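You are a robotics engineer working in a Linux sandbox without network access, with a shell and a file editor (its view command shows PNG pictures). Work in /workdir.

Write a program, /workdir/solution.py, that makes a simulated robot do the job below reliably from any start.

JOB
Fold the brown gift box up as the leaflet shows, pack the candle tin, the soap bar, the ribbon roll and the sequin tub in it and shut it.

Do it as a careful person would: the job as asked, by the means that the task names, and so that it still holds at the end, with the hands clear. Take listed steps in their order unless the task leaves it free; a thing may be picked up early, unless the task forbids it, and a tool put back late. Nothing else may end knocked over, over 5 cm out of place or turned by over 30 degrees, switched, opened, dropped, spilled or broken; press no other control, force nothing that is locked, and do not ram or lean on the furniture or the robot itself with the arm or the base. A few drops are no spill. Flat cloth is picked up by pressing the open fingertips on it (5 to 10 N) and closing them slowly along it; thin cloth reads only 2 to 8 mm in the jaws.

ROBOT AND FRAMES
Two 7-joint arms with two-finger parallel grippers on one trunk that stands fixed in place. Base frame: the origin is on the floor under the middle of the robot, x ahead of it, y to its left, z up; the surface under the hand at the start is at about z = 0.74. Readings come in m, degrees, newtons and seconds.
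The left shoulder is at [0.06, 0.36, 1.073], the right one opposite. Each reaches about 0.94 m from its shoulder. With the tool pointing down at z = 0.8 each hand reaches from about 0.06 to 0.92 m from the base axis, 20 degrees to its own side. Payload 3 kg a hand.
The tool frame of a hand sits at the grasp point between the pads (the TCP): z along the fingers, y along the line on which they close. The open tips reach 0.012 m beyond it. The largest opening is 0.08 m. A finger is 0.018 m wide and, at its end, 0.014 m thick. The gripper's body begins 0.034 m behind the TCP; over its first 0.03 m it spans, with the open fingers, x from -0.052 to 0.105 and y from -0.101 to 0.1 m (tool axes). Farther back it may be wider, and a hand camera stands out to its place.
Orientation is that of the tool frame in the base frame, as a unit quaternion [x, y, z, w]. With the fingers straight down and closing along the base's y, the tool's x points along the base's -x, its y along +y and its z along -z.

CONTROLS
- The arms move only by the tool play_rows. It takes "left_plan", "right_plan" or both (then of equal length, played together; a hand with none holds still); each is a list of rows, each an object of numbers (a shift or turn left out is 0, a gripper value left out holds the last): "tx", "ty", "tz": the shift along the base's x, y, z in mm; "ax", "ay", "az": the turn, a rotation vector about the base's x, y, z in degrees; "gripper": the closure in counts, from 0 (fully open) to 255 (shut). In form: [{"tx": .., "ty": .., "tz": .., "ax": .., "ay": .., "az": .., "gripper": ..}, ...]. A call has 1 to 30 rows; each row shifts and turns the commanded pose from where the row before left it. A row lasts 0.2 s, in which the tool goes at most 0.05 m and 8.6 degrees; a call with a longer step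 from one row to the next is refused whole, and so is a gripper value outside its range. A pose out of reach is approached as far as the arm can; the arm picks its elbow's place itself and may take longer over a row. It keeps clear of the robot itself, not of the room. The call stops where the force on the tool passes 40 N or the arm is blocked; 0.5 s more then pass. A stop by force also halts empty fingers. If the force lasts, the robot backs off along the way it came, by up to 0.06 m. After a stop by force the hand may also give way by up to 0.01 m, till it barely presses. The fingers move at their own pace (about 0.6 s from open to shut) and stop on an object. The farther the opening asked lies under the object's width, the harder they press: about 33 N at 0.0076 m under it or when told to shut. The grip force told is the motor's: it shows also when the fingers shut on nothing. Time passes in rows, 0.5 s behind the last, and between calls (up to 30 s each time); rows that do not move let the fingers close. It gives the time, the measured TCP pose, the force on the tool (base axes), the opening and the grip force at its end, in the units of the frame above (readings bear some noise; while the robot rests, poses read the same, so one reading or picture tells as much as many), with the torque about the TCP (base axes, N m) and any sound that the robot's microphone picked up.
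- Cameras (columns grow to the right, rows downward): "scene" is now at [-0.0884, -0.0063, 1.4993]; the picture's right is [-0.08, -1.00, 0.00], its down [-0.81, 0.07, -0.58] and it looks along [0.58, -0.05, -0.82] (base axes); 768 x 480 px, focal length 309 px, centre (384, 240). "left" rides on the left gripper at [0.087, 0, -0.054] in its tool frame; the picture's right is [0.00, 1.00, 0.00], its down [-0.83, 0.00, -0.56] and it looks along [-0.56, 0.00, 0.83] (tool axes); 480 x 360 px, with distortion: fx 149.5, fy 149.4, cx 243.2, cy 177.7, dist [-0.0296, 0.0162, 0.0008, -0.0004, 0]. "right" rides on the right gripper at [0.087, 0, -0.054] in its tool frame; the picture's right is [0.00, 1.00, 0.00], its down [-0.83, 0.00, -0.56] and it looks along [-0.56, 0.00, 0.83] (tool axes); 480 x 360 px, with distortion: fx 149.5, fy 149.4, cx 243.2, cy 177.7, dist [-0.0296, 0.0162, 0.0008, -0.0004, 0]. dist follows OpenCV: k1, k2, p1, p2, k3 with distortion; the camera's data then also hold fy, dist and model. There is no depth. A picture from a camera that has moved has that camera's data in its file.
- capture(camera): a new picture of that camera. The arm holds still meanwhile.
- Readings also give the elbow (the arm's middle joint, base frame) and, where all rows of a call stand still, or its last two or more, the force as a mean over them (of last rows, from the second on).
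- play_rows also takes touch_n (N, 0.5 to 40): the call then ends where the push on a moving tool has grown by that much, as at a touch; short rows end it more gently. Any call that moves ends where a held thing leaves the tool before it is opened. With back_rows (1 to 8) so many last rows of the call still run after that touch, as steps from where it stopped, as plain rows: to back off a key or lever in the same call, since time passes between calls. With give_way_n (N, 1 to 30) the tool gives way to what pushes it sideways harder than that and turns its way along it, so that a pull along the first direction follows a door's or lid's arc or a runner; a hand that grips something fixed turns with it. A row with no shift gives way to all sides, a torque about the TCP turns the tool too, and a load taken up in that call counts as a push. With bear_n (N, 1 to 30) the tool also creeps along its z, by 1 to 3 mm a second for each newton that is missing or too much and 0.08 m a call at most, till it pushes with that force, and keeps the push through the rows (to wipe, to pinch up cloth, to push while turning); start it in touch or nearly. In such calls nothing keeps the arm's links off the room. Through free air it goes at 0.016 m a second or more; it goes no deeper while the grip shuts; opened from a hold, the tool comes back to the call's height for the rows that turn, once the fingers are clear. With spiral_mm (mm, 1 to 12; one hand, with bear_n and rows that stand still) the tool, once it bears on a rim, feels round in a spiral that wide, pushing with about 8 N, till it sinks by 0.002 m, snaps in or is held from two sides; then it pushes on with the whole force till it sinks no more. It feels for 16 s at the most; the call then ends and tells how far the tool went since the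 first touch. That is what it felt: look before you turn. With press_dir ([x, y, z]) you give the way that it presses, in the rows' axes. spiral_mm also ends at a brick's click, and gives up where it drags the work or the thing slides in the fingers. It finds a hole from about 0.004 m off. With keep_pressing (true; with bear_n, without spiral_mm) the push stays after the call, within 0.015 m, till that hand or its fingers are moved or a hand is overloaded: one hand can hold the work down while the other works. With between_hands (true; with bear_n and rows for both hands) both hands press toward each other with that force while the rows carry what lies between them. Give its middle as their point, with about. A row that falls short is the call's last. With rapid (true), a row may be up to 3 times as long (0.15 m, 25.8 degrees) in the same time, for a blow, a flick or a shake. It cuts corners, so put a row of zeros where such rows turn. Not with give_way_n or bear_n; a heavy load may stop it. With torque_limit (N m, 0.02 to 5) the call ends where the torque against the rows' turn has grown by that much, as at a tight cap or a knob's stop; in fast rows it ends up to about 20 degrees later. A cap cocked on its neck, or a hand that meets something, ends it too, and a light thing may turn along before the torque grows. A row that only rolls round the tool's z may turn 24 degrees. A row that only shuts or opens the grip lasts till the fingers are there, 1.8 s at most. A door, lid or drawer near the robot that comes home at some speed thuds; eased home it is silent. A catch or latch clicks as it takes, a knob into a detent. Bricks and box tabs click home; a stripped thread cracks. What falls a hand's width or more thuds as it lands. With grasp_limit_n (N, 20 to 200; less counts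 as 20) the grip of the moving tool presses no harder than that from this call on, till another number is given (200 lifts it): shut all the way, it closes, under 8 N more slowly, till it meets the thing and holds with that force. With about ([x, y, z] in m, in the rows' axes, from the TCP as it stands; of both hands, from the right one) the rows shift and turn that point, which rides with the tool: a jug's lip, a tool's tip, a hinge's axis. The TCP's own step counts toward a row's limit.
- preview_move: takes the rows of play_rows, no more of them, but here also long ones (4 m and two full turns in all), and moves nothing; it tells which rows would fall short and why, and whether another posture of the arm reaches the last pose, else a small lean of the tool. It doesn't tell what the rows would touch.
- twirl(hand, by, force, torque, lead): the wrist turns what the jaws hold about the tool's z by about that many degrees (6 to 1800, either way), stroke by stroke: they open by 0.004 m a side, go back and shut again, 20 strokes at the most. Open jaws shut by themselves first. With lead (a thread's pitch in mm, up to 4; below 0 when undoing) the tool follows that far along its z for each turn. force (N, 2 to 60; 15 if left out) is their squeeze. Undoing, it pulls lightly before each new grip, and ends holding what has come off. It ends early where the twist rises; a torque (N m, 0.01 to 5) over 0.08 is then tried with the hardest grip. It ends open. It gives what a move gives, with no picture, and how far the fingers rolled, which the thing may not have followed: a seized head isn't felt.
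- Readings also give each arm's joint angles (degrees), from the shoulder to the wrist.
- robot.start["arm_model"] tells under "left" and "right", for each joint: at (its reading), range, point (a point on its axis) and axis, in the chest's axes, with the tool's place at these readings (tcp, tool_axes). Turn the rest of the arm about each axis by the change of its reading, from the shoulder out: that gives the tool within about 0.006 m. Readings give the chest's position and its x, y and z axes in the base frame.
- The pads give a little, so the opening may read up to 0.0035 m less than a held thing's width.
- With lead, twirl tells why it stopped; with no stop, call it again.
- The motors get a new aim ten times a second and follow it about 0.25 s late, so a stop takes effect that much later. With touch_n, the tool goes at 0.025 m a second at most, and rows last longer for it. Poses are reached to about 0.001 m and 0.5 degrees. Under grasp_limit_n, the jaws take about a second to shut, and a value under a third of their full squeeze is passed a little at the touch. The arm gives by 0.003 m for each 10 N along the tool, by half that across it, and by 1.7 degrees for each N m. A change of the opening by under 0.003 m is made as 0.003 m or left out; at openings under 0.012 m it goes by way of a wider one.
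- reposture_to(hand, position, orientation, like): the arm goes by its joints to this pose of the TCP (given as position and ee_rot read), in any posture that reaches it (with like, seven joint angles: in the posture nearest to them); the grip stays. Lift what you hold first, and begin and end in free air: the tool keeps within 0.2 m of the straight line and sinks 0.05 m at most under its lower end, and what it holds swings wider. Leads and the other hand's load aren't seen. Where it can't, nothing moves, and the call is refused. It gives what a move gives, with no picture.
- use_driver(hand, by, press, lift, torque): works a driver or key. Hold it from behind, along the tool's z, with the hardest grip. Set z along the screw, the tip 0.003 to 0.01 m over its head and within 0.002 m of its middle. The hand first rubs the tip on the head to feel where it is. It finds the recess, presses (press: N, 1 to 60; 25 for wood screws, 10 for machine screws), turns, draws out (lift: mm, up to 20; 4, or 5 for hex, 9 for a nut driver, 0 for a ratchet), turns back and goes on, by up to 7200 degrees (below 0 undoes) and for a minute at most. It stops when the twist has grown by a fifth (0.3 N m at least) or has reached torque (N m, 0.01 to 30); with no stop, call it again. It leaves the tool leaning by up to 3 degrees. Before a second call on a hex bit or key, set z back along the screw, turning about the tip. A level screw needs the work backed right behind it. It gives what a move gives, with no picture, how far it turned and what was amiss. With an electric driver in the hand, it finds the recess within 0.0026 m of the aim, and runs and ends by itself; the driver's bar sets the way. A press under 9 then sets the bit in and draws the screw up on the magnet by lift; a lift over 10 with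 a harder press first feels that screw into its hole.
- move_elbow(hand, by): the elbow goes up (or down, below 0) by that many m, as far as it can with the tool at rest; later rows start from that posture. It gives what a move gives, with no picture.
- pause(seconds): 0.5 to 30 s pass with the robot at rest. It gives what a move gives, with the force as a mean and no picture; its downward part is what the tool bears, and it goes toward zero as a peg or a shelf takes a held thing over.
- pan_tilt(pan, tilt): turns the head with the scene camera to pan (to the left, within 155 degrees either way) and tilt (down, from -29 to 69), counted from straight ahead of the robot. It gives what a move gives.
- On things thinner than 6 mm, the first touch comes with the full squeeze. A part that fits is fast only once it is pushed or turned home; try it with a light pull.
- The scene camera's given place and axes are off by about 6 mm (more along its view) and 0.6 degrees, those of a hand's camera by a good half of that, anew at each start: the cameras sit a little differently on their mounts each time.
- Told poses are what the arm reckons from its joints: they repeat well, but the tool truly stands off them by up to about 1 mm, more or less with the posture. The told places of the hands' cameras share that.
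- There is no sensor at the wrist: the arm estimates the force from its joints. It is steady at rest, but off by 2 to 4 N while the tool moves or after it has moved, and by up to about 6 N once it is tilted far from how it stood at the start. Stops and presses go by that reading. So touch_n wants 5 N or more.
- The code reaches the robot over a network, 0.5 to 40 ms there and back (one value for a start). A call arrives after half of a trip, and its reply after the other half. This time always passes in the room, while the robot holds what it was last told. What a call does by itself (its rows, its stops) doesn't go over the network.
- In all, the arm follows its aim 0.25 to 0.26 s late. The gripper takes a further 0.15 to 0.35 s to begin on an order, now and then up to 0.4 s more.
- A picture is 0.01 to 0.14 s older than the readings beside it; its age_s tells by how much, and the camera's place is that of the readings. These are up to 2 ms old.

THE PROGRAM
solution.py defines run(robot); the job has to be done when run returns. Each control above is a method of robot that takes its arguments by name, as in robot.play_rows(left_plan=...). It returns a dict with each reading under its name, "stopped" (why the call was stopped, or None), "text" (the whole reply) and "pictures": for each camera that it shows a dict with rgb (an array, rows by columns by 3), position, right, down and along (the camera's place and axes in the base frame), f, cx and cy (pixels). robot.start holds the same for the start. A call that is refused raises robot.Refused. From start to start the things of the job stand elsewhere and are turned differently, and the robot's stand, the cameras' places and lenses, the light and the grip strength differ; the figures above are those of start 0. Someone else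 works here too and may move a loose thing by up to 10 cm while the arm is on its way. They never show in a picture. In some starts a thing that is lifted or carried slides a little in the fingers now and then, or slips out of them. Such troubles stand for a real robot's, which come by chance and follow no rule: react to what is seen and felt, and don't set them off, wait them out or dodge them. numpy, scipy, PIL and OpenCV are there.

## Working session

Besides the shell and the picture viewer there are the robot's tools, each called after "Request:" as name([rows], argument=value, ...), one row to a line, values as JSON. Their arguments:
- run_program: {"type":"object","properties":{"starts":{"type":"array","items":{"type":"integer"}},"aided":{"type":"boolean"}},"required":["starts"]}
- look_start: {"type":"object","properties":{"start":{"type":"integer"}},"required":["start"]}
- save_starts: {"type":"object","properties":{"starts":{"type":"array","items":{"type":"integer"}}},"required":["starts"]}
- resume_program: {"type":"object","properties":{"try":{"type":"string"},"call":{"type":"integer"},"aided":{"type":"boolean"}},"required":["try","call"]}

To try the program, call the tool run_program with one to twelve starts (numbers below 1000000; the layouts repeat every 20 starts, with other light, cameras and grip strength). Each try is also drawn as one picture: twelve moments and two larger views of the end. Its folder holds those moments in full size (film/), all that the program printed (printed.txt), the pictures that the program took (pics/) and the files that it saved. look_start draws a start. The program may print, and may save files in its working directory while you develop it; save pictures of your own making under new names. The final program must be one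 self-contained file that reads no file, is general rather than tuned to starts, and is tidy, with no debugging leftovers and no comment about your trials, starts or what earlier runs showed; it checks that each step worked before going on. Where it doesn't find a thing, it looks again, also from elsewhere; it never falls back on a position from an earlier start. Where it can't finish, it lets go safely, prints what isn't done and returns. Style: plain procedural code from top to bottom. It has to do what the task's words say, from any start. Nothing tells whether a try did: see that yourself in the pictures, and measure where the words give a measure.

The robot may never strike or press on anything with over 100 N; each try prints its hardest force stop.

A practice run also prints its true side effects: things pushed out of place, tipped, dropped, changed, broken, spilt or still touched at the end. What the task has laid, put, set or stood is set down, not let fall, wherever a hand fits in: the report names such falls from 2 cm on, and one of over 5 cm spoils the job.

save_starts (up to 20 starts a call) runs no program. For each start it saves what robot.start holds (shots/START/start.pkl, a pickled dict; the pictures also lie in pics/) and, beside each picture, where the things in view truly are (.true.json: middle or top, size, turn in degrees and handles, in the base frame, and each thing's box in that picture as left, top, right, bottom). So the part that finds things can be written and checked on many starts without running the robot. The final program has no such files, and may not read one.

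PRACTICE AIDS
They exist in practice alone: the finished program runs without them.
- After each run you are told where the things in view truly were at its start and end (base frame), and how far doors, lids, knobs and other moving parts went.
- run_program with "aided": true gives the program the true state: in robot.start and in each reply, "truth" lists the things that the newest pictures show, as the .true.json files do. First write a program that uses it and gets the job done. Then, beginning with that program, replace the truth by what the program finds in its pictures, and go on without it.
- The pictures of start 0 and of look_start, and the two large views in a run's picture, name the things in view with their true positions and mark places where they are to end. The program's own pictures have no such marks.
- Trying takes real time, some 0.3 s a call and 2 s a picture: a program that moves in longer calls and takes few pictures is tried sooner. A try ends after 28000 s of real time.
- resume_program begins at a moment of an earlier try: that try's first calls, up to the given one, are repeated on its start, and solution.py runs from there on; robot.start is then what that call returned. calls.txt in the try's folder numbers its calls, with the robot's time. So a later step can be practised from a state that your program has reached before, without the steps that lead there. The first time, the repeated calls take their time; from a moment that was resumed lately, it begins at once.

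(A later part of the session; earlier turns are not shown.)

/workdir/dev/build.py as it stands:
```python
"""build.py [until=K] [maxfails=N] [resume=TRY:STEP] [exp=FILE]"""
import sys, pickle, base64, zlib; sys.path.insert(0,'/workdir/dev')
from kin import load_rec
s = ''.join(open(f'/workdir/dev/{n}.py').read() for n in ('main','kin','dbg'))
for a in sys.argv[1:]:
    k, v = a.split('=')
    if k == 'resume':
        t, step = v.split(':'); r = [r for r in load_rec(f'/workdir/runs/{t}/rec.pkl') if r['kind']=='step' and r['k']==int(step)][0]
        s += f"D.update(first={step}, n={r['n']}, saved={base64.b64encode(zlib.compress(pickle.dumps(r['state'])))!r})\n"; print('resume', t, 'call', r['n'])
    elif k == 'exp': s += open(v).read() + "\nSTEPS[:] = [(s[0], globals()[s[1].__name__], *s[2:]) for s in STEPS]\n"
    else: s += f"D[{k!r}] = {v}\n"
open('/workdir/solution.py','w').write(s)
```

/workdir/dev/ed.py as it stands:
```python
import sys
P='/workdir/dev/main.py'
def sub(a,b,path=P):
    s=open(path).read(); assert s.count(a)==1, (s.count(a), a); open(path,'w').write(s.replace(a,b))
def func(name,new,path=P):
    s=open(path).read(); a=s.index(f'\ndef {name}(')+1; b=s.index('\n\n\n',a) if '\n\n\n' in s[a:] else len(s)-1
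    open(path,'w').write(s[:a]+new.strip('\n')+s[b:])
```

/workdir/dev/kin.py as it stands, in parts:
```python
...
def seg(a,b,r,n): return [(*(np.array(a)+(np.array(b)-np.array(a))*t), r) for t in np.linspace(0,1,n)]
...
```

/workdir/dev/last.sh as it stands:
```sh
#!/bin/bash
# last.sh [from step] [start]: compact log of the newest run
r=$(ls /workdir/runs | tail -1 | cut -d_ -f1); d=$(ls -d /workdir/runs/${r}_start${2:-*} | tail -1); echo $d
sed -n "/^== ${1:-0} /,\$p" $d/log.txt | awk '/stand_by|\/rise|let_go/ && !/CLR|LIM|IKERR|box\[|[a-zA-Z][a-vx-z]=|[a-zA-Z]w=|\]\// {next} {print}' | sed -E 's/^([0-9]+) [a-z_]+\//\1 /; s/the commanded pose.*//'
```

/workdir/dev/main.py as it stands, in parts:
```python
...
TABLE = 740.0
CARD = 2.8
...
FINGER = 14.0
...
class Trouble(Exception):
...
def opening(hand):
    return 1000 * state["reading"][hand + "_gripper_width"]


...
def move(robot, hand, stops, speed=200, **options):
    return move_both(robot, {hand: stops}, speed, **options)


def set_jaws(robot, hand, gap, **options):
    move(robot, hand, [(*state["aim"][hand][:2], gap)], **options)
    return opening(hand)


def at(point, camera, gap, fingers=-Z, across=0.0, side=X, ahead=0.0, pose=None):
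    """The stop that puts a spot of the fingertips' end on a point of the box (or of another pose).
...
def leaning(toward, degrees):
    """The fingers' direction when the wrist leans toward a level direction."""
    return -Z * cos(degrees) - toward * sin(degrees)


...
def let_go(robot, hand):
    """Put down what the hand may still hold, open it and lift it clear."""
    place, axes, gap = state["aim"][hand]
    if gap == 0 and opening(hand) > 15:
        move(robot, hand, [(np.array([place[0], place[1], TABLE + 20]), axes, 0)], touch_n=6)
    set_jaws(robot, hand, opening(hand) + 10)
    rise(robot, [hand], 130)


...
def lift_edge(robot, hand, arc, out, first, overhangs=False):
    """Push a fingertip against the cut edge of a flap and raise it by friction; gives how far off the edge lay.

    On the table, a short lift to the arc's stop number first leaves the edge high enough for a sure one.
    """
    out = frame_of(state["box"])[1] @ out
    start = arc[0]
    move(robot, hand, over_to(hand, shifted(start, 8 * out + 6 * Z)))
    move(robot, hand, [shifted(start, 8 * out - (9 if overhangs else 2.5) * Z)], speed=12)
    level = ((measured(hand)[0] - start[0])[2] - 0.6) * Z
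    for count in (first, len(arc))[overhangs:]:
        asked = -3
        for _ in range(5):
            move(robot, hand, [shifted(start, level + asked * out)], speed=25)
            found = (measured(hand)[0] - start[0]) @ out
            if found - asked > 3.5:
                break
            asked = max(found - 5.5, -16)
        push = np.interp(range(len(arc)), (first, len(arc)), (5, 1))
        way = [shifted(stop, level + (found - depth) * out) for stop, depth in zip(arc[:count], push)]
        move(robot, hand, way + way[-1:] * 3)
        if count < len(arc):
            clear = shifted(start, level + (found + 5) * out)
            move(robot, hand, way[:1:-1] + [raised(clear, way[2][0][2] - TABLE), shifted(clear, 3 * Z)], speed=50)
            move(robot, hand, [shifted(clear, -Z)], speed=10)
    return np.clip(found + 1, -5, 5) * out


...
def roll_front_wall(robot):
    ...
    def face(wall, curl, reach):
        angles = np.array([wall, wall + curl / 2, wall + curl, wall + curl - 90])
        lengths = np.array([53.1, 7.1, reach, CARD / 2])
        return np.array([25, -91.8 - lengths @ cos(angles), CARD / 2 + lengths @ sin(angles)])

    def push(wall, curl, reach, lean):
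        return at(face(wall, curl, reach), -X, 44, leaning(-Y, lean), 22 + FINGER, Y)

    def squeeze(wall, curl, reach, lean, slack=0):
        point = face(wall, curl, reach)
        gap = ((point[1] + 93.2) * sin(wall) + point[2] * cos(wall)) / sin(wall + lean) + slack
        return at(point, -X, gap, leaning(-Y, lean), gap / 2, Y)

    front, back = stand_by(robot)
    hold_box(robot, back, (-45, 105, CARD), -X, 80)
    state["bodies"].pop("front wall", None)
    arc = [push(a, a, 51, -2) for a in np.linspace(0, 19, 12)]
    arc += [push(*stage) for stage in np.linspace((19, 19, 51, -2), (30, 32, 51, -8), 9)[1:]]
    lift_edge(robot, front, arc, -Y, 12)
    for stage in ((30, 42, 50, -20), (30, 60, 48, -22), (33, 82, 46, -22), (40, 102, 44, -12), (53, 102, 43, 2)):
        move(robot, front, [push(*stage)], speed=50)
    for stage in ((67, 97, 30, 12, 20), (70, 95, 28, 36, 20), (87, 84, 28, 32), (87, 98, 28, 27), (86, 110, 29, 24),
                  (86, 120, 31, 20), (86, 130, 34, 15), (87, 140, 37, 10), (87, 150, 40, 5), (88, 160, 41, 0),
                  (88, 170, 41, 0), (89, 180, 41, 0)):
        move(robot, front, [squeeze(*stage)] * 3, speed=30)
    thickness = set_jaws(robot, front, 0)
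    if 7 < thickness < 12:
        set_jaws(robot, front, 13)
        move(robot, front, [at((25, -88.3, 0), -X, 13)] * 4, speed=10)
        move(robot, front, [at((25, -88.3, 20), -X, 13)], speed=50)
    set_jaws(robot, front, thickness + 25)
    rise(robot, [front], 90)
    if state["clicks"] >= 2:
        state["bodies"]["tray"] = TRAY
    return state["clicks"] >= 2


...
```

Request:
resume_program(try="052_start8", call=168, aided=true)

```text
start 8: the program ran to its end; ended at 360 s after 44 calls; force stops 1, the hardest at 40 N; side effects: fair box front is still touched; fair box inner is still touched; picture: runs/053_start8/film.png
truly, at the start (base frame, m): brown gift box middle [0.542, -0.087, 0.741], turned -1.0 degrees; candle tin middle [0.615, -0.406, 0.753], turned -20.0 degrees; brown gift box inside top [0.542, -0.085, 0.743], turned -1.0 degrees; soap bar middle [0.544, -0.508, 0.752], turned -123.0 degrees; ribbon roll middle [0.587, 0.372, 0.75], turned 12.0 degrees; sequin tub middle [0.688, 0.34, 0.752], turned -95.0 degrees; brown gift box lid flap middle [0.548, 0.253, 0.741], turned to 0.0 degrees (shut 90.0, open 0.0); brown gift box lid middle [0.546, 0.144, 0.741], turned to 0.0 degrees (shut 90.0, open 0.0); brown gift box inner wall middle [0.54, -0.264, 0.741], turned to -0.0 degrees (shut 90.0, open 0.0); brown gift box left lid wing middle [0.433, 0.15, 0.741], turned to 0.0 degrees (shut 90.0, open 0.0); brown gift box wall top middle [0.54, -0.235, 0.741], turned to -0.0 degrees (shut 90.0, open 0.0); brown gift box front wall middle [0.541, -0.205, 0.741], turned to -0.0 degrees (shut 90.0, open 0.0); brown gift box right lid wing middle [0.659, 0.146, 0.741], turned to 0.0 degrees (shut 90.0, open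 0.0); brown gift box back wall middle [0.544, 0.031, 0.741], turned to -0.0 degrees (shut 90.0, open 0.0); brown gift box left front ear middle [0.418, -0.202, 0.741], turned to -0.0 degrees (shut 90.0, open 0.0); brown gift box right front ear middle [0.664, -0.206, 0.741], turned to -0.0 degrees (shut 90.0, open 0.0)
truly, at the end (base frame, m): brown gift box middle [0.499, -0.04, 0.816], turned 0.0 degrees; candle tin middle [0.615, -0.406, 0.753], turned -20.0 degrees; brown gift box inside top [0.499, -0.038, 0.817], turned 0.0 degrees; soap bar middle [0.544, -0.508, 0.752], turned -123.0 degrees; ribbon roll middle [0.585, 0.485, 0.75], turned 13.0 degrees; sequin tub middle [0.693, 0.484, 0.752], turned -95.0 degrees; brown gift box inner wall middle [0.499, -0.1, 0.865], turned to 53.9 degrees (shut 90.0, open 0.0); brown gift box front wall middle [0.499, -0.123, 0.865], turned to 87.9 degrees (shut 90.0, open 0.0); brown gift box wall top middle [0.499, -0.114, 0.89], turned to 88.8 degrees (shut 90.0, open 0.0); brown gift box left back ear middle [0.385, 0.075, 0.814], turned to -37.0 degrees (shut 90.0, open 0.0); brown gift box back wall middle [0.499, 0.075, 0.787], turned to 1.8 degrees (shut 90.0, open 0.0); brown gift box right side middle [0.595, -0.033, 0.842], turned to 90.6 degrees (shut 90.0, open 0.0); brown gift box left side middle [0.402, -0.034, 0.842], turned to 90.1 degrees (shut 90.0, open 0.0); brown gift box lid middle [0.498, 0.186, 0.765], turned to 2.0 degrees (shut 90.0, open 0.0); brown gift box left lid wing middle [0.386, 0.189, 0.765], turned to 0.1 degrees (shut 90.0, open 0.0); brown gift box right back ear middle [0.612, 0.076, 0.814], turned to -35.3 degrees (shut 90.0, open 0.0)
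truly, parts that move: brown gift box lid flap turns from 90 (shut) to 0 (open) degrees: 0 at the start, 0 to 0 on the way, 0 at the end; brown gift box lid turns from 90 (shut) to 0 (open) degrees: 0 at the start, 0 to 2 on the way, 2 at the end; brown gift box inner wall turns from 90 (shut) to 0 (open) degrees: -0 at the start, -0 to 66.2 on the way, 53.9 at the end; brown gift box left lid wing turns from 90 (shut) to 0 (open) degrees: 0 at the start, 0 to 0.1 on the way, 0.1 at the end; brown gift box wall top turns from 90 (shut) to 0 (open) degrees: -0 at the start, -0 to 97.3 on the way, 88.8 at the end; brown gift box front wall turns from 90 (shut) to 0 (open) degrees: -0 at the start, -0 to 88.9 on the way, 87.9 at the end; brown gift box right lid wing turns from 90 (shut) to 0 (open) degrees: 0 at the start, 0 to 0.1 on the way, 0.1 at the end; brown gift box back wall turns from 90 (shut) to 0 (open) degrees: -0 at the start, -0 to 1.8 on the way, 1.8 at the end
```

```bash
cd /workdir && dev/last.sh 9 | cut -c1-200 | grep -v lift_edge
```

```text
/workdir/runs/053_start8
== 9 roll_front_wall
169 rise t=298 l [-3.0 147.1 119.6] F[1.0 2.8 0.0] w=80.0 r [-61.3 -90.9 119.4] F[0.4 -1.5 -1.2] w=39.4 Lbe=-37 Lfe=89 Ls=89 Rbe=-35 Rfe=88 box[-0.3 0.1 -0.1]
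171 stand_by t=301 l [20.5 299.8 162.1] F[0.8 0.7 0.1] w=80.0 Rs=91
  track moved 0.9 pose [498.0 -28.3 -0.1] err [-0.7 0.1 0.2] Rfe=88
177 hold t=311 l [-46.6 104.9 22.8] F[-0.6 0.9 -1.7] w=80.0
178 hold t=312 l [-46.5 105.4 14.6] F[1.0 2.4 23.0] w=80.0
  track moved 0.3 pose [497.7 -28.3 -0.1] err [-0.8 -0.1 0.1] Lbe=-37 Rfe=88
190 roll_front_wall t=336 r [25.0 -190.2 105.6] F[-1.5 -6.6 2.9] w=43.5 fw=42
191 roll_front_wall t=337 r [25.1 -172.4 109.1] F[-1.7 -6.4 4.1] w=43.5 fw=36 in=15 top=33
192 roll_front_wall t=338 r [25.1 -148.9 105.7] F[-1.9 -5.4 3.1] w=43.8 fw=34 top=61
193 roll_front_wall t=339 r [25.2 -131.7 90.8] F[-1.1 -5.1 0.9] w=44.2 fw=36 in=14 top=86
194 roll_front_wall t=340 r [25.1 -120.9 81.6] F[-1.8 -3.4 1.5] w=44.2 fw=47 in=12 top=89
195 roll_front_wall t=341 r [24.8 -112.2 74.0] F[-0.2 -3.3 0.6] w=57.9 fw=57 in=10
196 roll_front_wall t=343 r [25.3 -110.5 60.6] F[2.6 -1.4 0.5] w=57.9 fw=52 top=91
197 roll_front_wall t=345 r [25.4 -86.1 67.2] F[1.8 -2.0 -0.1] w=39.4 Rfe=89 fw=85 in=6 top=70
198 roll_front_wall t=346 r [25.4 -84.6 62.1] F[1.2 -1.9 1.0] w=39.0 top=82
199 roll_front_wall t=348 r [25.2 -84.4 57.6] F[1.4 -0.7 2.1] w=37.1 in=9 top=91
200 roll_front_wall t=349 r [25.5 -83.1 55.1] F[-0.3 -2.2 7.1] w=36.5 in=16
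201 roll_front_wall t=350 r [25.6 -81.8 48.8] F[1.1 -0.4 3.5] w=35.5 fw=88 in=27 top=95
202 roll_front_wall t=352 r [24.8 -79.5 42.7] F[-1.0 0.7 3.3] w=33.0 in=37 top=97
203 roll_front_wall t=353 r [24.8 -79.6 37.5] F[1.8 2.5 4.1] w=30.4 in=48
204 roll_front_wall t=354 r [25.4 -81.6 33.3] F[2.5 2.4 3.4] w=24.0 in=61
205 roll_front_wall t=355 r [24.6 -82.6 32.0] F[0.2 -0.7 2.4] w=21.8 (hold F[-1.0 1.6 0.6]) in=64
  !! ['stopped in row 3 (left hand): the force on the tool passed its limit at 40 N (the readings are from after the stop); 
== TROUBLE a hand met something
206 set_jaws t=356 l [-46.0 106.3 14.9] F[-1.4 2.3 -0.2] w=80.0 in=65 top=95
208 set_jaws t=358 r [24.9 -81.4 31.7] F[1.4 -0.6 1.3] w=31.7 in=56 top=94 box[1.1 -2.9 0.1]
209 rise t=360 r [24.9 -82.1 129.5] F[0.7 -0.6 -1.1] w=32.0 bw=2 in=54 lid=2 top=89 box[1.1 -12.2 0.1] tilt=14
== end {'in': 53.9, 'fw': 87.9, 'top': 88.8, 'Rfe': 89.5, 'Lbe': -37.0, 'Lfe': 89.5, 'bw': 1.8, 'Rs': 90.6, 'Ls': 90.1, 'lid': 2.0, 'Lw': 0.1, 'Rbe': -35.3}
```

```bash
cd /workdir && cat dev/kin.py; ls runs/053_start8/film runs/053_start8/pics; tail -12 runs/053_start8/calls.txt | cut -c1-200
```

```text
import numpy as np, pickle
from scipy.spatial.transform import Rotation
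DH = [(0,333,0),(0,0,-90),(0,316,90),(82.5,0,90),(-82.5,384,-90),(0,0,90),(88,0,90)]
LIM = np.radians([[-164,164],[-99,99],[-164,164],[6,174],[-164,164],[-33,179],[-209,119]])
SG = np.array([1,1,1,-1,1,-1,1]); OFF = np.radians([0,0,0,0,0,180,45])
MIR = np.diag([1.,-1,1])
def frames(q):
    T = np.eye(4); T[:3,3] = (60,-360,740); out = []
    for (a,d,al),t in zip(DH, SG*q+OFF):
        ca,sa = np.cos(np.radians(al)),np.sin(np.radians(al)); c,s = np.cos(t),np.sin(t)
        T = T@np.array([[c,-s,0,a],[s*ca,c*ca,-sa,-sa*d],[s*sa,c*sa,ca,ca*d],[0,0,0,1]]); out.append(T)
    E = np.eye(4); E[:3,:3] = Rotation.from_euler('z',135,degrees=True).as_matrix(); E[2,3] = 207
    out.append(T@E); return out
def toR(h, p, R):
    return (p, R) if h=='right' else (MIR@p, MIR@R@MIR)
def fk(h, q):
    T = frames(q)[-1]; return toR(h, T[:3,3], T[:3,:3])
def jac(Ts):
    p = Ts[-1][:3,3]
    return np.array([[*np.cross(T[:3,2], p-T[:3,3])/1000, *T[:3,2]] for T in Ts[:7]]).T*SG
def load_rec(path):
    out = []
    with open(path,'rb') as f:
        while True:
            try: out.append(pickle.load(f))
            except Exception: return out
def ik(h, q, p, R, pull=0.0, Q0=np.radians([0,0,0,90,0,73,-45]), iters=6):
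    p, R = toR(h, p, R); q = q.copy()
    for i in range(iters):
        Ts = frames(q); J = jac(Ts)
        e = np.r_[(p-Ts[-1][:3,3])/1000, Rotation.from_matrix(R@Ts[-1][:3,:3].T).as_rotvec()]
        if i and np.abs(e).max() < 1e-4: break
        P = J.T@np.linalg.inv(J@J.T+1e-4*np.eye(6))
        dq = P@e
        if i == 0: dq += (np.eye(7)-P@J)@(Q0-q)*pull
        q = np.clip(q+dq, LIM[:,0], LIM[:,1])
    return q, np.linalg.norm(e[:3])*1000
def seg(a,b,r,n): return [(*(np.array(a)+(np.array(b)-np.array(a))*t), r) for t in np.linspace(0,1,n)]
SPH = {
 2: seg((0,0,-200),(0,0,-60),58,4)+seg((82,0,0),(82,55,0),56,2),
 3: seg((0,0,0),(0,0,55),56,2)+seg((-82,70,0),(-82,120,0),56,2),
 4: seg((0,0,-260),(0,10,-200),55,3)+seg((0,45,-160),(0,88,-70),36,4)+seg((0,85,-30),(0,75,5),45,2),
 5: seg((0,0,5),(45,0,5),48,2)+seg((88,-10,0),(88,40,0),44,3),
 7: seg((0,0,-170),(0,0,-125),44,3)+seg((0,-78,-58),(0,78,-58),23,8)+seg((0,-78,-82),(0,78,-82),24,8)+seg((-34,0,-60),(-34,0,-70),19,2)+seg((50,0,-80),(88,0,-68),18,3)+seg((0,0,0),(0,0,-25),16,2),
}
SPH = {k: np.array(v,float) for k,v in SPH.items()}
def spheres(h, q):
    Ts = frames(q); P = np.vstack([S[:,:3]@Ts[k][:3,:3].T+Ts[k][:3,3] for k,S in SPH.items()])
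    return (P if h=='right' else P@MIR)
RAD = np.concatenate([S[:,3] for S in SPH.values()]); NAME = [f'{k+1}.{i}' for k,S in SPH.items() for i in range(len(S))]
def clearance(ql, qr):
    A, B = spheres('left', ql), spheres('right', qr)
    D = np.linalg.norm(A[:,None]-B[None],axis=2)-RAD[:,None]-RAD[None]
    i, j = np.unravel_index(D.argmin(), D.shape)
    return D[i,j], NAME[i], NAME[j]
runs/053_start8/film:
00_193s.png
01_204s.png
02_217s.png
03_244s.png
04_258s.png
05_272s.png
06_287s.png
07_304s.png
08_320s.png
09_356s.png
10_360s.png
11_360s.png

runs/053_start8/pics:
214_left.json
214_left.png
215_right.json
215_right.png
218_right.json
218_right.png
252_left.json
252_left.png
253_right.json
253_right.png
254_scene.json
254_scene.png
201 350.4 s play_rows
202 351.8 s play_rows
203 352.9 s play_rows
204 354.1 s play_rows
205 355.1 s play_rows
206 356.3 s play_rows
207 357.4 s play_rows
208 358.5 s play_rows
209 359.7 s play_rows
210 359.7 s capture
211 359.7 s capture
212 359.7 s capture
```

View /workdir/runs/053_start8/film/09_356s.png

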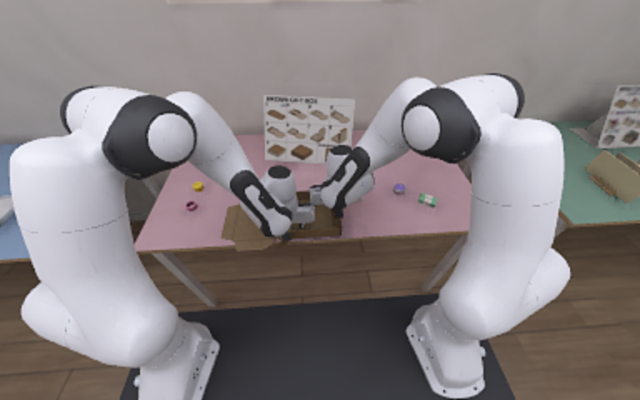

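```bash
cd /workdir && grep '!!' runs/053_start8/log.txt; grep -l "passed its limit" runs/*/*.txt | head -30; grep -h -o "stopped in row [0-9]* ([a-z]* hand): the force on the tool passed its limit at [0-9]* N" runs/*/printed.txt runs/*/log.txt | sort | uniq -c; python3 - <<'E'
from PIL import Image
im=Image.open('/workdir/runs/053_start8/film/09_356s.png').crop((220,130,400,260)).resize((900,650),Image.LANCZOS); im.save('/tmp/c.png')
E
```

```text
  !! ['stopped in row 3 (left hand): the force on the tool passed its limit at 40 N (the readings are from after the stop); the commanded pose is now the measured one']
runs/007_start8/log.txt
runs/018_start8/log.txt
runs/019_start8/log.txt
runs/021_start8/log.txt
runs/023_start8/log.txt
runs/024_start8/log.txt
runs/029_start8/log.txt
runs/034_start8/log.txt
runs/039_start8/log.txt
runs/043_start8/log.txt
runs/044_start8/log.txt
runs/046_start8/log.txt
runs/047_start8/log.txt
runs/048_start8/log.txt
runs/049_start8/log.txt
runs/051_start8/log.txt
runs/052_start8/log.txt
runs/053_start8/log.txt
      1 stopped in row 11 (left hand): the force on the tool passed its limit at 40 N
      1 stopped in row 11 (left hand): the force on the tool passed its limit at 54 N
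      1 stopped in row 12 (left hand): the force on the tool passed its limit at 45 N
      2 stopped in row 14 (right hand): the force on the tool passed its limit at 46 N
      1 stopped in row 2 (left hand): the force on the tool passed its limit at 40 N
      1 stopped in row 2 (left hand): the force on the tool passed its limit at 47 N
      1 stopped in row 2 (left hand): the force on the tool passed its limit at 56 N
      1 stopped in row 2 (left hand): the force on the tool passed its limit at 60 N
      2 stopped in row 2 (right hand): the force on the tool passed its limit at 53 N
      2 stopped in row 3 (left hand): the force on the tool passed its limit at 40 N
      1 stopped in row 3 (right hand): the force on the tool passed its limit at 42 N
      1 stopped in row 3 (right hand): the force on the tool passed its limit at 50 N
      1 stopped in row 3 (right hand): the force on the tool passed its limit at 51 N
      1 stopped in row 4 (left hand): the force on the tool passed its limit at 44 N
      1 stopped in row 4 (left hand): the force on the tool passed its limit at 45 N
      1 stopped in row 4 (left hand): the force on the tool passed its limit at 47 N
      1 stopped in row 4 (left hand): the force on the tool passed its limit at 48 N
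      1 stopped in row 4 (left hand): the force on the tool passed its limit at 51 N
      1 stopped in row 4 (left hand): the force on the tool passed its limit at 53 N
      1 stopped in row 4 (left hand): the force on the tool passed its limit at 56 N
      1 stopped in row 4 (right hand): the force on the tool passed its limit at 44 N
      1 stopped in row 5 (left hand): the force on the tool passed its limit at 48 N
      2 stopped in row 5 (left hand): the force on the tool passed its limit at 49 N
      1 stopped in row 5 (left hand): the force on the tool passed its limit at 51 N
      1 stopped in row 5 (right hand): the force on the tool passed its limit at 48 N
      1 stopped in row 6 (left hand): the force on the tool passed its limit at 41 N
      1 stopped in row 6 (left hand): the force on the tool passed its limit at 53 N
      1 stopped in row 6 (right hand): the force on the tool passed its limit at 46 N
      1 stopped in row 7 (left hand): the force on the tool passed its limit at 51 N
      1 stopped in row 8 (right hand): the force on the tool passed its limit at 40 N
```

View /tmp/c.png

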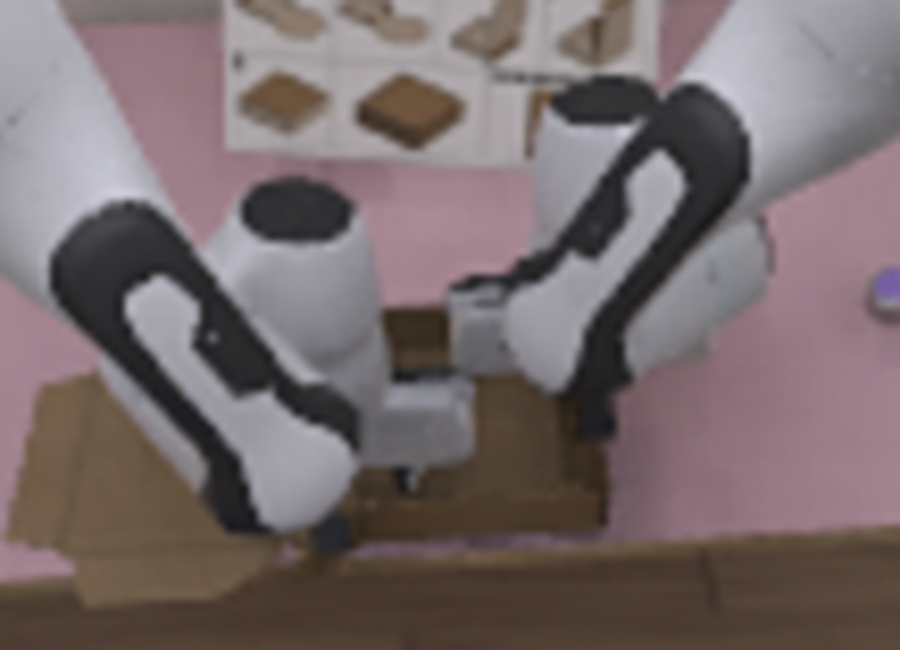

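```bash
cd /workdir && dev/py - <<'E'
from ed import *
sub("return np.array([25, -91.8","return np.array([32, -91.8")
sub("(-45, 105, CARD)","(-56, 105, CARD)")
sub("at((25, -88.3, 0)","at((32, -88.3, 0)")
sub("at((25, -88.3, 20)","at((32, -88.3, 20)")
sub("""    if gap == 0 and opening(hand) > 15:
        move(robot, hand, [(np.array([place[0], place[1], TABLE + 20]), axes, 0)], touch_n=6)
    set_jaws(robot, hand, opening(hand) + 10)""","""    laden = gap == 0 and opening(hand) > 30
    if laden:
        move(robot, hand, [(np.array([place[0], place[1], TABLE + 20]), axes, 0)], touch_n=6)
    set_jaws(robot, hand, opening(hand) + (10 if laden else 40), grasp_limit_n=200)""")
sub("seg((-34,0,-60),(-34,0,-70),19,2)","seg((-34,-70,-60),(-34,70,-60),19,7)",'/workdir/dev/kin.py')
E
python3 dev/build.py resume=052_start8:9 until=13
```

```text
resume 052_start8 call 168
```

Request:
resume_program(try="052_start8", call=168, aided=true)

```text
start 8: the program ran to its end; ended at 361 s after 46 calls; force stops 0; side effects: none; picture: runs/054_start8/film.png
truly, at the start (base frame, m): brown gift box middle [0.542, -0.087, 0.741], turned -1.0 degrees; candle tin middle [0.615, -0.406, 0.753], turned -20.0 degrees; brown gift box inside top [0.542, -0.085, 0.743], turned -1.0 degrees; soap bar middle [0.544, -0.508, 0.752], turned -123.0 degrees; ribbon roll middle [0.587, 0.372, 0.75], turned 12.0 degrees; sequin tub middle [0.688, 0.34, 0.752], turned -95.0 degrees; brown gift box lid flap middle [0.548, 0.253, 0.741], turned to 0.0 degrees (shut 90.0, open 0.0); brown gift box lid middle [0.546, 0.144, 0.741], turned to 0.0 degrees (shut 90.0, open 0.0); brown gift box inner wall middle [0.54, -0.264, 0.741], turned to -0.0 degrees (shut 90.0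, open 0.0); brown gift box left lid wing middle [0.433, 0.15, 0.741], turned to 0.0 degrees (shut 90.0, open 0.0); brown gift box wall top middle [0.54, -0.235, 0.741], turned to -0.0 degrees (shut 90.0, open 0.0); brown gift box front wall middle [0.541, -0.205, 0.741], turned to -0.0 degrees (shut 90.0, open 0.0); brown gift box right lid wing middle [0.659, 0.146, 0.741], turned to 0.0 degrees (shut 90.0, open 0.0); brown gift box back wall middle [0.544, 0.031, 0.741], turned to -0.0 degrees (shut 90.0, open 0.0); brown gift box left front ear middle [0.418, -0.202, 0.741], turned to -0.0 degrees (shut 90.0, open 0.0); brown gift box right front ear middle [0.664, -0.206, 0.741], turned to -0.0 degrees (shut 90.0, open 0.0)
truly, at the end (base frame, m): brown gift box middle [0.499, -0.027, 0.742], turned 0.0 degrees; candle tin middle [0.615, -0.406, 0.753], turned -20.0 degrees; brown gift box inside top [0.499, -0.025, 0.743], turned 0.0 degrees; soap bar middle [0.544, -0.508, 0.752], turned -123.0 degrees; ribbon roll middle [0.585, 0.485, 0.75], turned 13.0 degrees; sequin tub middle [0.693, 0.484, 0.752], turned -95.0 degrees; brown gift box right front ear middle [0.567, -0.115, 0.768], turned to 87.6 degrees (shut 90.0, open 0.0); brown gift box left back ear middle [0.384, 0.084, 0.768], turned to -37.0 degrees (shut 90.0, open 0.0); brown gift box front wall middle [0.5, -0.145, 0.744], turned to 5.8 degrees (shut 90.0, open 0.0); brown gift box back wall middle [0.498, 0.092, 0.741], turned to -0.0 degrees (shut 90.0, open 0.0); brown gift box wall top middle [0.5, -0.174, 0.747], turned to -1.0 degrees (shut 90.0, open 0.0); brown gift box left front ear middle [0.432, -0.116, 0.768], turned to 88.9 degrees (shut 90.0, open 0.0); brown gift box left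 side middle [0.402, -0.027, 0.768], turned to 89.2 degrees (shut 90.0, open 0.0); brown gift box inner wall middle [0.501, -0.204, 0.749], turned to -0.6 degrees (shut 90.0, open 0.0); brown gift box right side middle [0.595, -0.026, 0.768], turned to 90.9 degrees (shut 90.0, open 0.0); brown gift box lid middle [0.497, 0.205, 0.741], turned to -0.0 degrees (shut 90.0, open 0.0)
truly, parts that move: brown gift box lid flap turns from 90 (shut) to 0 (open) degrees: 0 at the start, 0 to 0 on the way, 0 at the end; brown gift box lid turns from 90 (shut) to 0 (open) degrees: 0 at the start, 0 to 0 on the way, -0 at the end; brown gift box inner wall turns from 90 (shut) to 0 (open) degrees: -0 at the start, -0.6 to 13.9 on the way, -0.6 at the end; brown gift box left lid wing turns from 90 (shut) to 0 (open) degrees: 0 at the start, 0 to 0.1 on the way, 0.1 at the end; brown gift box wall top turns from 90 (shut) to 0 (open) degrees: -0 at the start, -1 to 14.9 on the way, -1 at the end; brown gift box front wall turns from 90 (shut) to 0 (open) degrees: -0 at the start, -0 to 13.9 on the way, 5.8 at the end; brown gift box right lid wing turns from 90 (shut) to 0 (open) degrees: 0 at the start, 0 to 0.1 on the way, 0.1 at the end; brown gift box back wall turns from 90 (shut) to 0 (open) degrees: -0 at the start, -0 to -0 on the way, -0 at the end
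```

```bash
cd /workdir && dev/last.sh 9 | cut -c1-200 | awk '$1+0>201 || $1+0==0'
```

```text
/workdir/runs/054_start8
== 9 roll_front_wall
  track moved 1.0 pose [498.1 -27.8 -0.1] err [-0.6 0.6 0.2] Rfe=88
  track moved 0.5 pose [498.2 -28.2 -0.2] err [-0.3 0.2 -0.0] Lbe=-37 Rfe=88
202 roll_front_wall t=351 r [32.0 -82.8 31.5] F[-0.2 -1.3 -0.9] w=23.4
203 roll_front_wall t=353 r [31.5 -86.0 28.8] F[-0.5 -2.1 -0.5] w=17.3
204 roll_front_wall t=354 r [31.9 -88.9 27.2] F[-0.6 -1.3 -1.3] w=10.2
205 set_jaws t=355 r [31.5 -88.9 26.5] F[-0.5 -1.5 -1.3] w=2.6
206 set_jaws t=356 r [31.2 -88.9 26.7] F[-0.8 -1.1 -1.4] w=27.5
== FAILED
== end {'Rfe': 87.6, 'Lbe': -37.0, 'fw': 5.8, 'bw': -0.0, 'top': -1.0, 'Lfe': 88.9, 'Ls': 89.2, 'in': -0.6, 'Rs': 90.9, 'lid': -0.0}
```

```bash
cd /workdir && dev/last.sh 9 | cut -c1-200 | awk '$1+0>177 && $1+0<193'; grep lift_edge runs/053_start8/log.txt | cut -c1-150
```

```text
178 hold t=312 l [-56.4 103.6 14.5] F[0.5 2.6 24.2] w=79.4
180 lift_edge t=316 r [31.5 -246.4 19.9] F[-0.8 -0.9 1.4] w=44.5
181 lift_edge t=318 r [32.1 -246.6 13.6] F[-1.8 -4.3 7.2] w=43.8
182 lift_edge t=319 r [32.7 -239.9 13.7] F[2.4 -11.3 0.9] w=42.6
183 lift_edge t=322 r [33.1 -224.1 66.4] F[1.6 -7.8 0.5] w=43.2 fw=14 in=14 top=15
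184 lift_edge t=326 r [32.0 -245.0 16.8] F[0.1 -0.3 0.3] w=44.5 fw=1 in=1 top=1
185 lift_edge t=326 r [31.6 -245.0 13.7] F[-0.3 -0.9 3.2] w=44.2
186 lift_edge t=327 r [31.8 -239.4 13.7] F[-0.5 -11.0 1.3] w=42.9
187 lift_edge t=332 r [31.5 -201.2 94.9] F[0.5 0.0 -1.2] w=44.5 fw=6 in=-1 top=-1 box[1.6 1.9 0.9]
188 roll_front_wall t=334 r [31.4 -189.0 104.6] F[-1.1 -2.2 -0.1] w=44.5
189 roll_front_wall t=335 r [32.0 -172.7 108.0] F[-0.2 -2.4 -0.4] w=44.5
190 roll_front_wall t=336 r [31.9 -149.6 105.2] F[-1.3 -2.1 -0.5] w=44.5
191 roll_front_wall t=337 r [31.7 -131.4 90.7] F[-0.8 -2.1 -0.1] w=44.5
192 roll_front_wall t=338 r [31.5 -120.4 81.5] F[0.7 -1.5 0.1] w=44.5
180 roll_front_wall/lift_edge t=317 r [25.1 -246.6 19.4] F[-1.3 -1.3 1.0] w=44.5
181 roll_front_wall/lift_edge t=318 r [25.6 -246.6 13.7] F[-2.3 -1.7 4.7] w=44.2
182 roll_front_wall/lift_edge t=320 r [25.5 -238.1 14.0] F[0.3 -8.4 0.7] w=43.2
183 roll_front_wall/lift_edge t=320 r [26.4 -237.0 14.1] F[2.2 -11.6 0.4] w=42.6
184 roll_front_wall/lift_edge t=324 r [26.0 -220.6 66.6] F[0.9 -8.4 0.2] w=43.5 fw=16 in=14 top=15
185 roll_front_wall/lift_edge t=327 r [25.2 -242.2 17.2] F[-1.3 -2.2 -0.4] w=44.5 fw=2 in=1 top=1
186 roll_front_wall/lift_edge t=328 r [25.9 -242.2 13.7] F[-0.5 -1.8 1.1] w=44.2
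187 roll_front_wall/lift_edge t=329 r [25.5 -237.3 13.8] F[1.7 -6.2 -0.7] w=43.8
188 roll_front_wall/lift_edge t=330 r [26.1 -236.2 13.9] F[2.1 -12.2 -1.3] w=42.6
189 roll_front_wall/lift_edge t=335 r [25.1 -199.0 95.2] F[-0.1 -4.2 -0.5] w=44.2 fw=40 in=9 top=10
```

```bash
cd /workdir && dev/py - <<'E'
from ed import *
sub("return np.array([32, -91.8","return np.array([0, -91.8")
sub("        point = face(wall, curl, reach)\n","        point = face(wall, curl, reach) + 32 * X\n")
sub("(first, len(arc)), (5, 1))","(first, len(arc)), (5, 2))")
E
python3 dev/build.py resume=052_start8:9 until=13
```

```text
resume 052_start8 call 168
```

Request:
resume_program(try="052_start8", call=168, aided=true)

```text
start 8: the program ran to its end; ended at 352 s after 39 calls; force stops 1, the hardest at 46 N; side effects: none; picture: runs/055_start8/film.png
truly, at the start (base frame, m): brown gift box middle [0.542, -0.087, 0.741], turned -1.0 degrees; candle tin middle [0.615, -0.406, 0.753], turned -20.0 degrees; brown gift box inside top [0.542, -0.085, 0.743], turned -1.0 degrees; soap bar middle [0.544, -0.508, 0.752], turned -123.0 degrees; ribbon roll middle [0.587, 0.372, 0.75], turned 12.0 degrees; sequin tub middle [0.688, 0.34, 0.752], turned -95.0 degrees; brown gift box lid flap middle [0.548, 0.253, 0.741], turned to 0.0 degrees (shut 90.0, open 0.0); brown gift box lid middle [0.546, 0.144, 0.741], turned to 0.0 degrees (shut 90.0, open 0.0); brown gift box inner wall middle [0.54, -0.264, 0.741], turned to -0.0 degrees (shut 90.0, open 0.0); brown gift box left lid wing middle [0.433, 0.15, 0.741], turned to 0.0 degrees (shut 90.0, open 0.0); brown gift box wall top middle [0.54, -0.235, 0.741], turned to -0.0 degrees (shut 90.0, open 0.0);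 brown gift box front wall middle [0.541, -0.205, 0.741], turned to -0.0 degrees (shut 90.0, open 0.0); brown gift box right lid wing middle [0.659, 0.146, 0.741], turned to 0.0 degrees (shut 90.0, open 0.0); brown gift box back wall middle [0.544, 0.031, 0.741], turned to -0.0 degrees (shut 90.0, open 0.0); brown gift box left front ear middle [0.418, -0.202, 0.741], turned to -0.0 degrees (shut 90.0, open 0.0); brown gift box right front ear middle [0.664, -0.206, 0.741], turned to -0.0 degrees (shut 90.0, open 0.0)
truly, at the end (base frame, m): brown gift box middle [0.5, -0.009, 0.742], turned 1.0 degrees; candle tin middle [0.615, -0.406, 0.753], turned -20.0 degrees; brown gift box inside top [0.5, -0.007, 0.743], turned 1.0 degrees; soap bar middle [0.544, -0.508, 0.752], turned -123.0 degrees; ribbon roll middle [0.585, 0.485, 0.75], turned 13.0 degrees; sequin tub middle [0.693, 0.484, 0.752], turned -95.0 degrees; brown gift box inner wall middle [0.503, -0.149, 0.796], turned to 3.0 degrees (shut 90.0, open 0.0); brown gift box right front ear middle [0.569, -0.097, 0.768], turned to 87.4 degrees (shut 90.0, open 0.0); brown gift box wall top middle [0.503, -0.149, 0.767], turned to 61.8 degrees (shut 90.0, open 0.0); brown gift box left back ear middle [0.383, 0.1, 0.768], turned to -37.0 degrees (shut 90.0, open 0.0); brown gift box front wall middle [0.502, -0.125, 0.753], turned to 24.4 degrees (shut 90.0, open 0.0); brown gift box left side middle [0.403, -0.011, 0.768], turned to 90.2 degrees (shut 90.0, open 0.0); brown gift box left front ear middle [0.435, -0.099, 0.768], turned to 88.7 degrees (shut 90.0, open 0.0); brown gift box back wall middle [0.497, 0.109, 0.741], turned to -0.0 degrees (shut 90.0, open 0.0); brown gift box right side middle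 [0.596, -0.007, 0.768], turned to 90.7 degrees (shut 90.0, open 0.0); brown gift box right back ear middle [0.61, 0.106, 0.768], turned to -35.3 degrees (shut 90.0, open 0.0)
truly, parts that move: brown gift box lid flap turns from 90 (shut) to 0 (open) degrees: 0 at the start, 0 to 0 on the way, 0 at the end; brown gift box lid turns from 90 (shut) to 0 (open) degrees: 0 at the start, 0 to 0 on the way, 0 at the end; brown gift box inner wall turns from 90 (shut) to 0 (open) degrees: -0 at the start, -1.7 to 15 on the way, 3 at the end; brown gift box left lid wing turns from 90 (shut) to 0 (open) degrees: 0 at the start, 0 to 0.1 on the way, 0.1 at the end; brown gift box wall top turns from 90 (shut) to 0 (open) degrees: -0 at the start, -0 to 111.8 on the way, 61.8 at the end; brown gift box front wall turns from 90 (shut) to 0 (open) degrees: -0 at the start, -0 to 56 on the way, 24.4 at the end; brown gift box right lid wing turns from 90 (shut) to 0 (open) degrees: 0 at the start, 0 to 0.1 on the way, 0.1 at the end; brown gift box back wall turns from 90 (shut) to 0 (open) degrees: -0 at the start, -0 to -0 on the way, -0 at the end
```

```bash
cd /workdir && dev/last.sh 9 | cut -c1-200 | awk '$1+0>201 || $1+0==0'
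```

```text
/workdir/runs/055_start8
== 9 roll_front_wall
  track moved 0.9 pose [498.0 -28.1 -0.1] err [-0.7 0.3 0.2] Rfe=88
  track moved 0.6 pose [498.0 -28.6 -0.2] err [-0.6 -0.2 0.0] Lbe=-37 Rfe=88
  !! ['stopped in row 2 (right hand): the force on the tool passed its limit at 46 N (the readings are from after the stop); 
== TROUBLE a hand met something
202 rise t=350 l [-56.3 108.2 128.8] F[-0.0 1.2 0.3] w=80.0 fw=38 box[2.0 11.9 1.4]
203 set_jaws t=351 r [34.2 -90.3 67.8] F[0.5 1.2 -1.7] w=76.5 fw=24 in=3 top=65 box[1.8 19.3 1.5]
204 rise t=352 r [34.0 -90.6 129.9] F[-0.3 -0.6 -0.9] w=76.5 top=62
== end {'in': 3.0, 'Rfe': 87.4, 'top': 61.8, 'Lbe': -37.0, 'fw': 24.4, 'Ls': 90.2, 'Lfe': 88.7, 'bw': -0.0, 'Rs': 90.7, 'Rbe': -35.3}
```

```bash
cd /workdir && dev/last.sh 9 | cut -c1-200 | awk '$1+0>182 && $1+0<202'
```

```text
183 lift_edge t=320 r [-0.1 -236.0 14.0] F[2.4 -13.9 0.0] w=42.6 (hold F[-0.8 5.0 22.3])
184 lift_edge t=323 r [0.2 -219.0 66.3] F[0.4 -9.2 1.4] w=43.2 fw=14 in=14 top=17
185 lift_edge t=326 r [-0.2 -240.8 16.8] F[-0.6 -0.9 -0.9] w=44.5 fw=1 in=1 top=4 box[0.5 2.2 0.3]
186 lift_edge t=327 r [-0.5 -240.5 13.6] F[-2.0 -2.3 2.5] w=44.2
187 lift_edge t=328 r [-0.7 -236.8 13.8] F[-0.4 -5.9 0.3] w=43.8
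188 lift_edge t=329 r [-0.9 -235.3 13.5] F[-0.6 -13.9 0.6] w=42.2
189 lift_edge t=334 r [-0.8 -196.2 94.5] F[-2.1 -3.8 -1.0] w=44.2 fw=39 in=9 top=14
190 roll_front_wall t=335 r [-0.8 -188.9 105.3] F[0.7 -4.3 1.2] w=43.8 fw=42
191 roll_front_wall t=336 r [-0.7 -172.3 109.2] F[-1.2 -7.8 4.7] w=43.5 fw=38 in=15 top=30
192 roll_front_wall t=337 r [-0.8 -148.6 105.5] F[-0.3 -6.9 3.2] w=43.8 fw=35 top=60
193 roll_front_wall t=338 r [-0.9 -131.1 90.9] F[2.2 -5.0 1.8] w=44.2 fw=38 in=13 top=85
194 roll_front_wall t=339 r [-1.2 -120.1 81.8] F[-1.5 -2.6 1.5] w=44.2 fw=49 in=11 top=88
195 roll_front_wall t=341 r [31.3 -111.4 72.9] F[-0.2 -3.1 -0.4] w=58.2 fw=26 in=5 top=64
196 roll_front_wall t=343 r [30.6 -111.7 61.4] F[-0.1 -5.5 2.8] w=55.7 fw=23 in=8 top=108
197 roll_front_wall t=345 r [32.9 -91.5 73.8] F[-2.8 -14.8 19.1] w=39.0 Lfe=93 fw=56 in=1
198 roll_front_wall t=346 r [33.0 -91.6 70.5] F[-3.7 -18.4 21.7] w=39.4 Lfe=90 fw=53 top=110
199 roll_front_wall t=347 r [33.4 -90.8 68.7] F[-5.5 -17.9 29.5] w=37.4 in=-2 top=112
200 roll_front_wall t=348 r [34.4 -89.8 67.6] F[0.1 -1.8 -1.2] w=36.5 (hold F[-1.5 1.3 3.6]) fw=43 in=8 top=107 box[2.4 8.3 1.1]
```

```bash
cd /workdir && dev/py - <<'E'
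from ed import *
sub("-X, 44, leaning(-Y, lean), 22 + FINGER, Y)","-X, 56, leaning(-Y, lean), 28 + FINGER, Y)")
sub("(67, 97, 30, 12, 20), (70, 95, 28, 36, 20)","(67, 97, 26, 12, 22), (70, 95, 26, 36, 20)")
E
python3 dev/build.py resume=052_start8:9 until=13
```

```text
resume 052_start8 call 168
```

Request:
resume_program(try="052_start8", call=168, aided=true)

```text
start 8: the program ran to its end; ended at 353 s after 39 calls; force stops 1, the hardest at 47 N; side effects: none; picture: runs/056_start8/film.png
truly, at the start (base frame, m): brown gift box middle [0.542, -0.087, 0.741], turned -1.0 degrees; candle tin middle [0.615, -0.406, 0.753], turned -20.0 degrees; brown gift box inside top [0.542, -0.085, 0.743], turned -1.0 degrees; soap bar middle [0.544, -0.508, 0.752], turned -123.0 degrees; ribbon roll middle [0.587, 0.372, 0.75], turned 12.0 degrees; sequin tub middle [0.688, 0.34, 0.752], turned -95.0 degrees; brown gift box lid flap middle [0.548, 0.253, 0.741], turned to 0.0 degrees (shut 90.0, open 0.0); brown gift box lid middle [0.546, 0.144, 0.741], turned to 0.0 degrees (shut 90.0, open 0.0); brown gift box inner wall middle [0.54, -0.264, 0.741], turned to -0.0 degrees (shut 90.0, open 0.0); brown gift box left lid wing middle [0.433, 0.15, 0.741], turned to 0.0 degrees (shut 90.0, open 0.0); brown gift box wall top middle [0.54, -0.235, 0.741], turned to -0.0 degrees (shut 90.0, open 0.0); brown gift box front wall middle [0.541, -0.205, 0.741], turned to -0.0 degrees (shut 90.0, open 0.0); brown gift box right lid wing middle [0.659, 0.146, 0.741], turned to 0.0 degrees (shut 90.0, open 0.0); brown gift box back wall middle [0.544, 0.031, 0.741], turned to -0.0 degrees (shut 90.0, open 0.0); brown gift box left front ear middle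 [0.418, -0.202, 0.741], turned to -0.0 degrees (shut 90.0, open 0.0); brown gift box right front ear middle [0.664, -0.206, 0.741], turned to -0.0 degrees (shut 90.0, open 0.0)
truly, at the end (base frame, m): brown gift box middle [0.501, -0.009, 0.742], turned 2.0 degrees; candle tin middle [0.615, -0.406, 0.753], turned -20.0 degrees; brown gift box inside top [0.501, -0.008, 0.743], turned 2.0 degrees; soap bar middle [0.544, -0.508, 0.752], turned -123.0 degrees; ribbon roll middle [0.585, 0.485, 0.75], turned 13.0 degrees; sequin tub middle [0.693, 0.484, 0.752], turned -95.0 degrees; brown gift box inner wall middle [0.504, -0.151, 0.795], turned to 3.0 degrees (shut 90.0, open 0.0); brown gift box right front ear middle [0.57, -0.097, 0.768], turned to 87.4 degrees (shut 90.0, open 0.0); brown gift box wall top middle [0.504, -0.15, 0.766], turned to 62.8 degrees (shut 90.0, open 0.0); brown gift box left back ear middle [0.384, 0.099, 0.768], turned to -37.0 degrees (shut 90.0, open 0.0); brown gift box front wall middle [0.504, -0.126, 0.752], turned to 23.0 degrees (shut 90.0, open 0.0); brown gift box left front ear middle [0.436, -0.1, 0.768], turned to 88.7 degrees (shut 90.0, open 0.0); brown gift box left side middle [0.404, -0.012, 0.768], turned to 90.7 degrees (shut 90.0, open 0.0); brown gift box back wall middle [0.497, 0.109, 0.741], turned to -0.0 degrees (shut 90.0, open 0.0); brown gift box right side middle [0.597, -0.007, 0.768], turned to 90.9 degrees (shut 90.0, open 0.0); brown gift box lid middle [0.494, 0.222, 0.741], turned to 0.0 degrees (shut 90.0, open 0.0)
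truly, parts that move: brown gift box lid flap turns from 90 (shut) to 0 (open) degrees: 0 at the start, 0 to 0 on the way, 0 at the end; brown gift box lid turns from 90 (shut) to 0 (open) degrees: 0 at the start, 0 to 0 on the way, 0 at the end; brown gift box inner wall turns from 90 (shut) to 0 (open) degrees: -0 at the start, -1.5 to 15.1 on the way, 3 at the end; brown gift box left lid wing turns from 90 (shut) to 0 (open) degrees: 0 at the start, 0 to 0.1 on the way, 0.1 at the end; brown gift box wall top turns from 90 (shut) to 0 (open) degrees: -0 at the start, -0 to 112.9 on the way, 62.8 at the end; brown gift box front wall turns from 90 (shut) to 0 (open) degrees: -0 at the start, -0 to 53.8 on the way, 23 at the end; brown gift box right lid wing turns from 90 (shut) to 0 (open) degrees: 0 at the start, 0 to 0.1 on the way, 0.1 at the end; brown gift box back wall turns from 90 (shut) to 0 (open) degrees: -0 at the start, -0 to -0 on the way, -0 at the end
```

```bash
cd /workdir && dev/last.sh 9 | cut -c1-200 | awk '$1+0>192 || $1+0==0'
```

```text
/workdir/runs/056_start8
== 9 roll_front_wall
  track moved 0.9 pose [498.0 -28.1 -0.1] err [-0.7 0.3 0.2] Rfe=88
  track moved 0.7 pose [498.1 -28.7 -0.2] err [-0.7 -0.3 -0.1] Lbe=-37 Rfe=88
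193 roll_front_wall t=339 r [-0.4 -137.7 92.3] F[-1.0 -4.9 0.7] w=55.0 fw=36 in=13 top=85
194 roll_front_wall t=340 r [-0.7 -126.3 81.4] F[-1.9 -3.2 1.4] w=55.0 fw=47 top=88
195 roll_front_wall t=342 r [31.3 -115.4 71.9] F[-0.5 -1.7 -0.9] w=55.4 fw=24 in=4 top=63
196 roll_front_wall t=344 r [30.9 -113.0 61.5] F[-1.3 -5.6 0.2] w=55.7 fw=22 in=8 top=105
197 roll_front_wall t=345 r [33.4 -92.2 73.1] F[-3.6 -14.8 16.6] w=39.0 Lfe=93 fw=54 in=1 top=109 box[2.3 3.4 1.1]
198 roll_front_wall t=347 r [33.6 -91.7 69.9] F[-4.7 -18.8 21.7] w=39.7 (hold F[0.5 7.3 24.1]) Lfe=90 fw=51 top=111
199 roll_front_wall t=348 r [33.5 -91.8 68.0] F[-4.2 -19.0 28.6] w=37.8 in=-2 top=113
200 roll_front_wall t=349 r [35.0 -90.5 66.1] F[-0.9 0.9 0.1] w=36.8 (hold F[-2.4 4.5 8.5]) Ls=91 fw=40 in=8 top=109 box[3.1 8.6 1.4]
  !! ['stopped in row 2 (right hand): the force on the tool passed its limit at 47 N (the readings are from after the stop); 
== TROUBLE a hand met something
202 rise t=350 l [-57.3 108.7 128.3] F[-0.8 1.5 -0.8] w=80.0 fw=36 box[2.7 11.4 1.6]
203 set_jaws t=352 r [34.8 -90.9 66.3] F[1.3 1.5 -1.6] w=76.8 fw=22 in=3 top=66 box[2.5 19.2 1.7]
204 rise t=352 r [34.3 -91.8 129.6] F[1.1 0.1 -0.3] w=76.8 top=63
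== end {'in': 3.0, 'Rfe': 87.4, 'top': 62.8, 'Lbe': -37.0, 'fw': 23.0, 'Lfe': 88.7, 'Ls': 90.7, 'bw': -0.0, 'Rs': 90.9, 'Rbe': -35.3, 'lid': 0.0}
```

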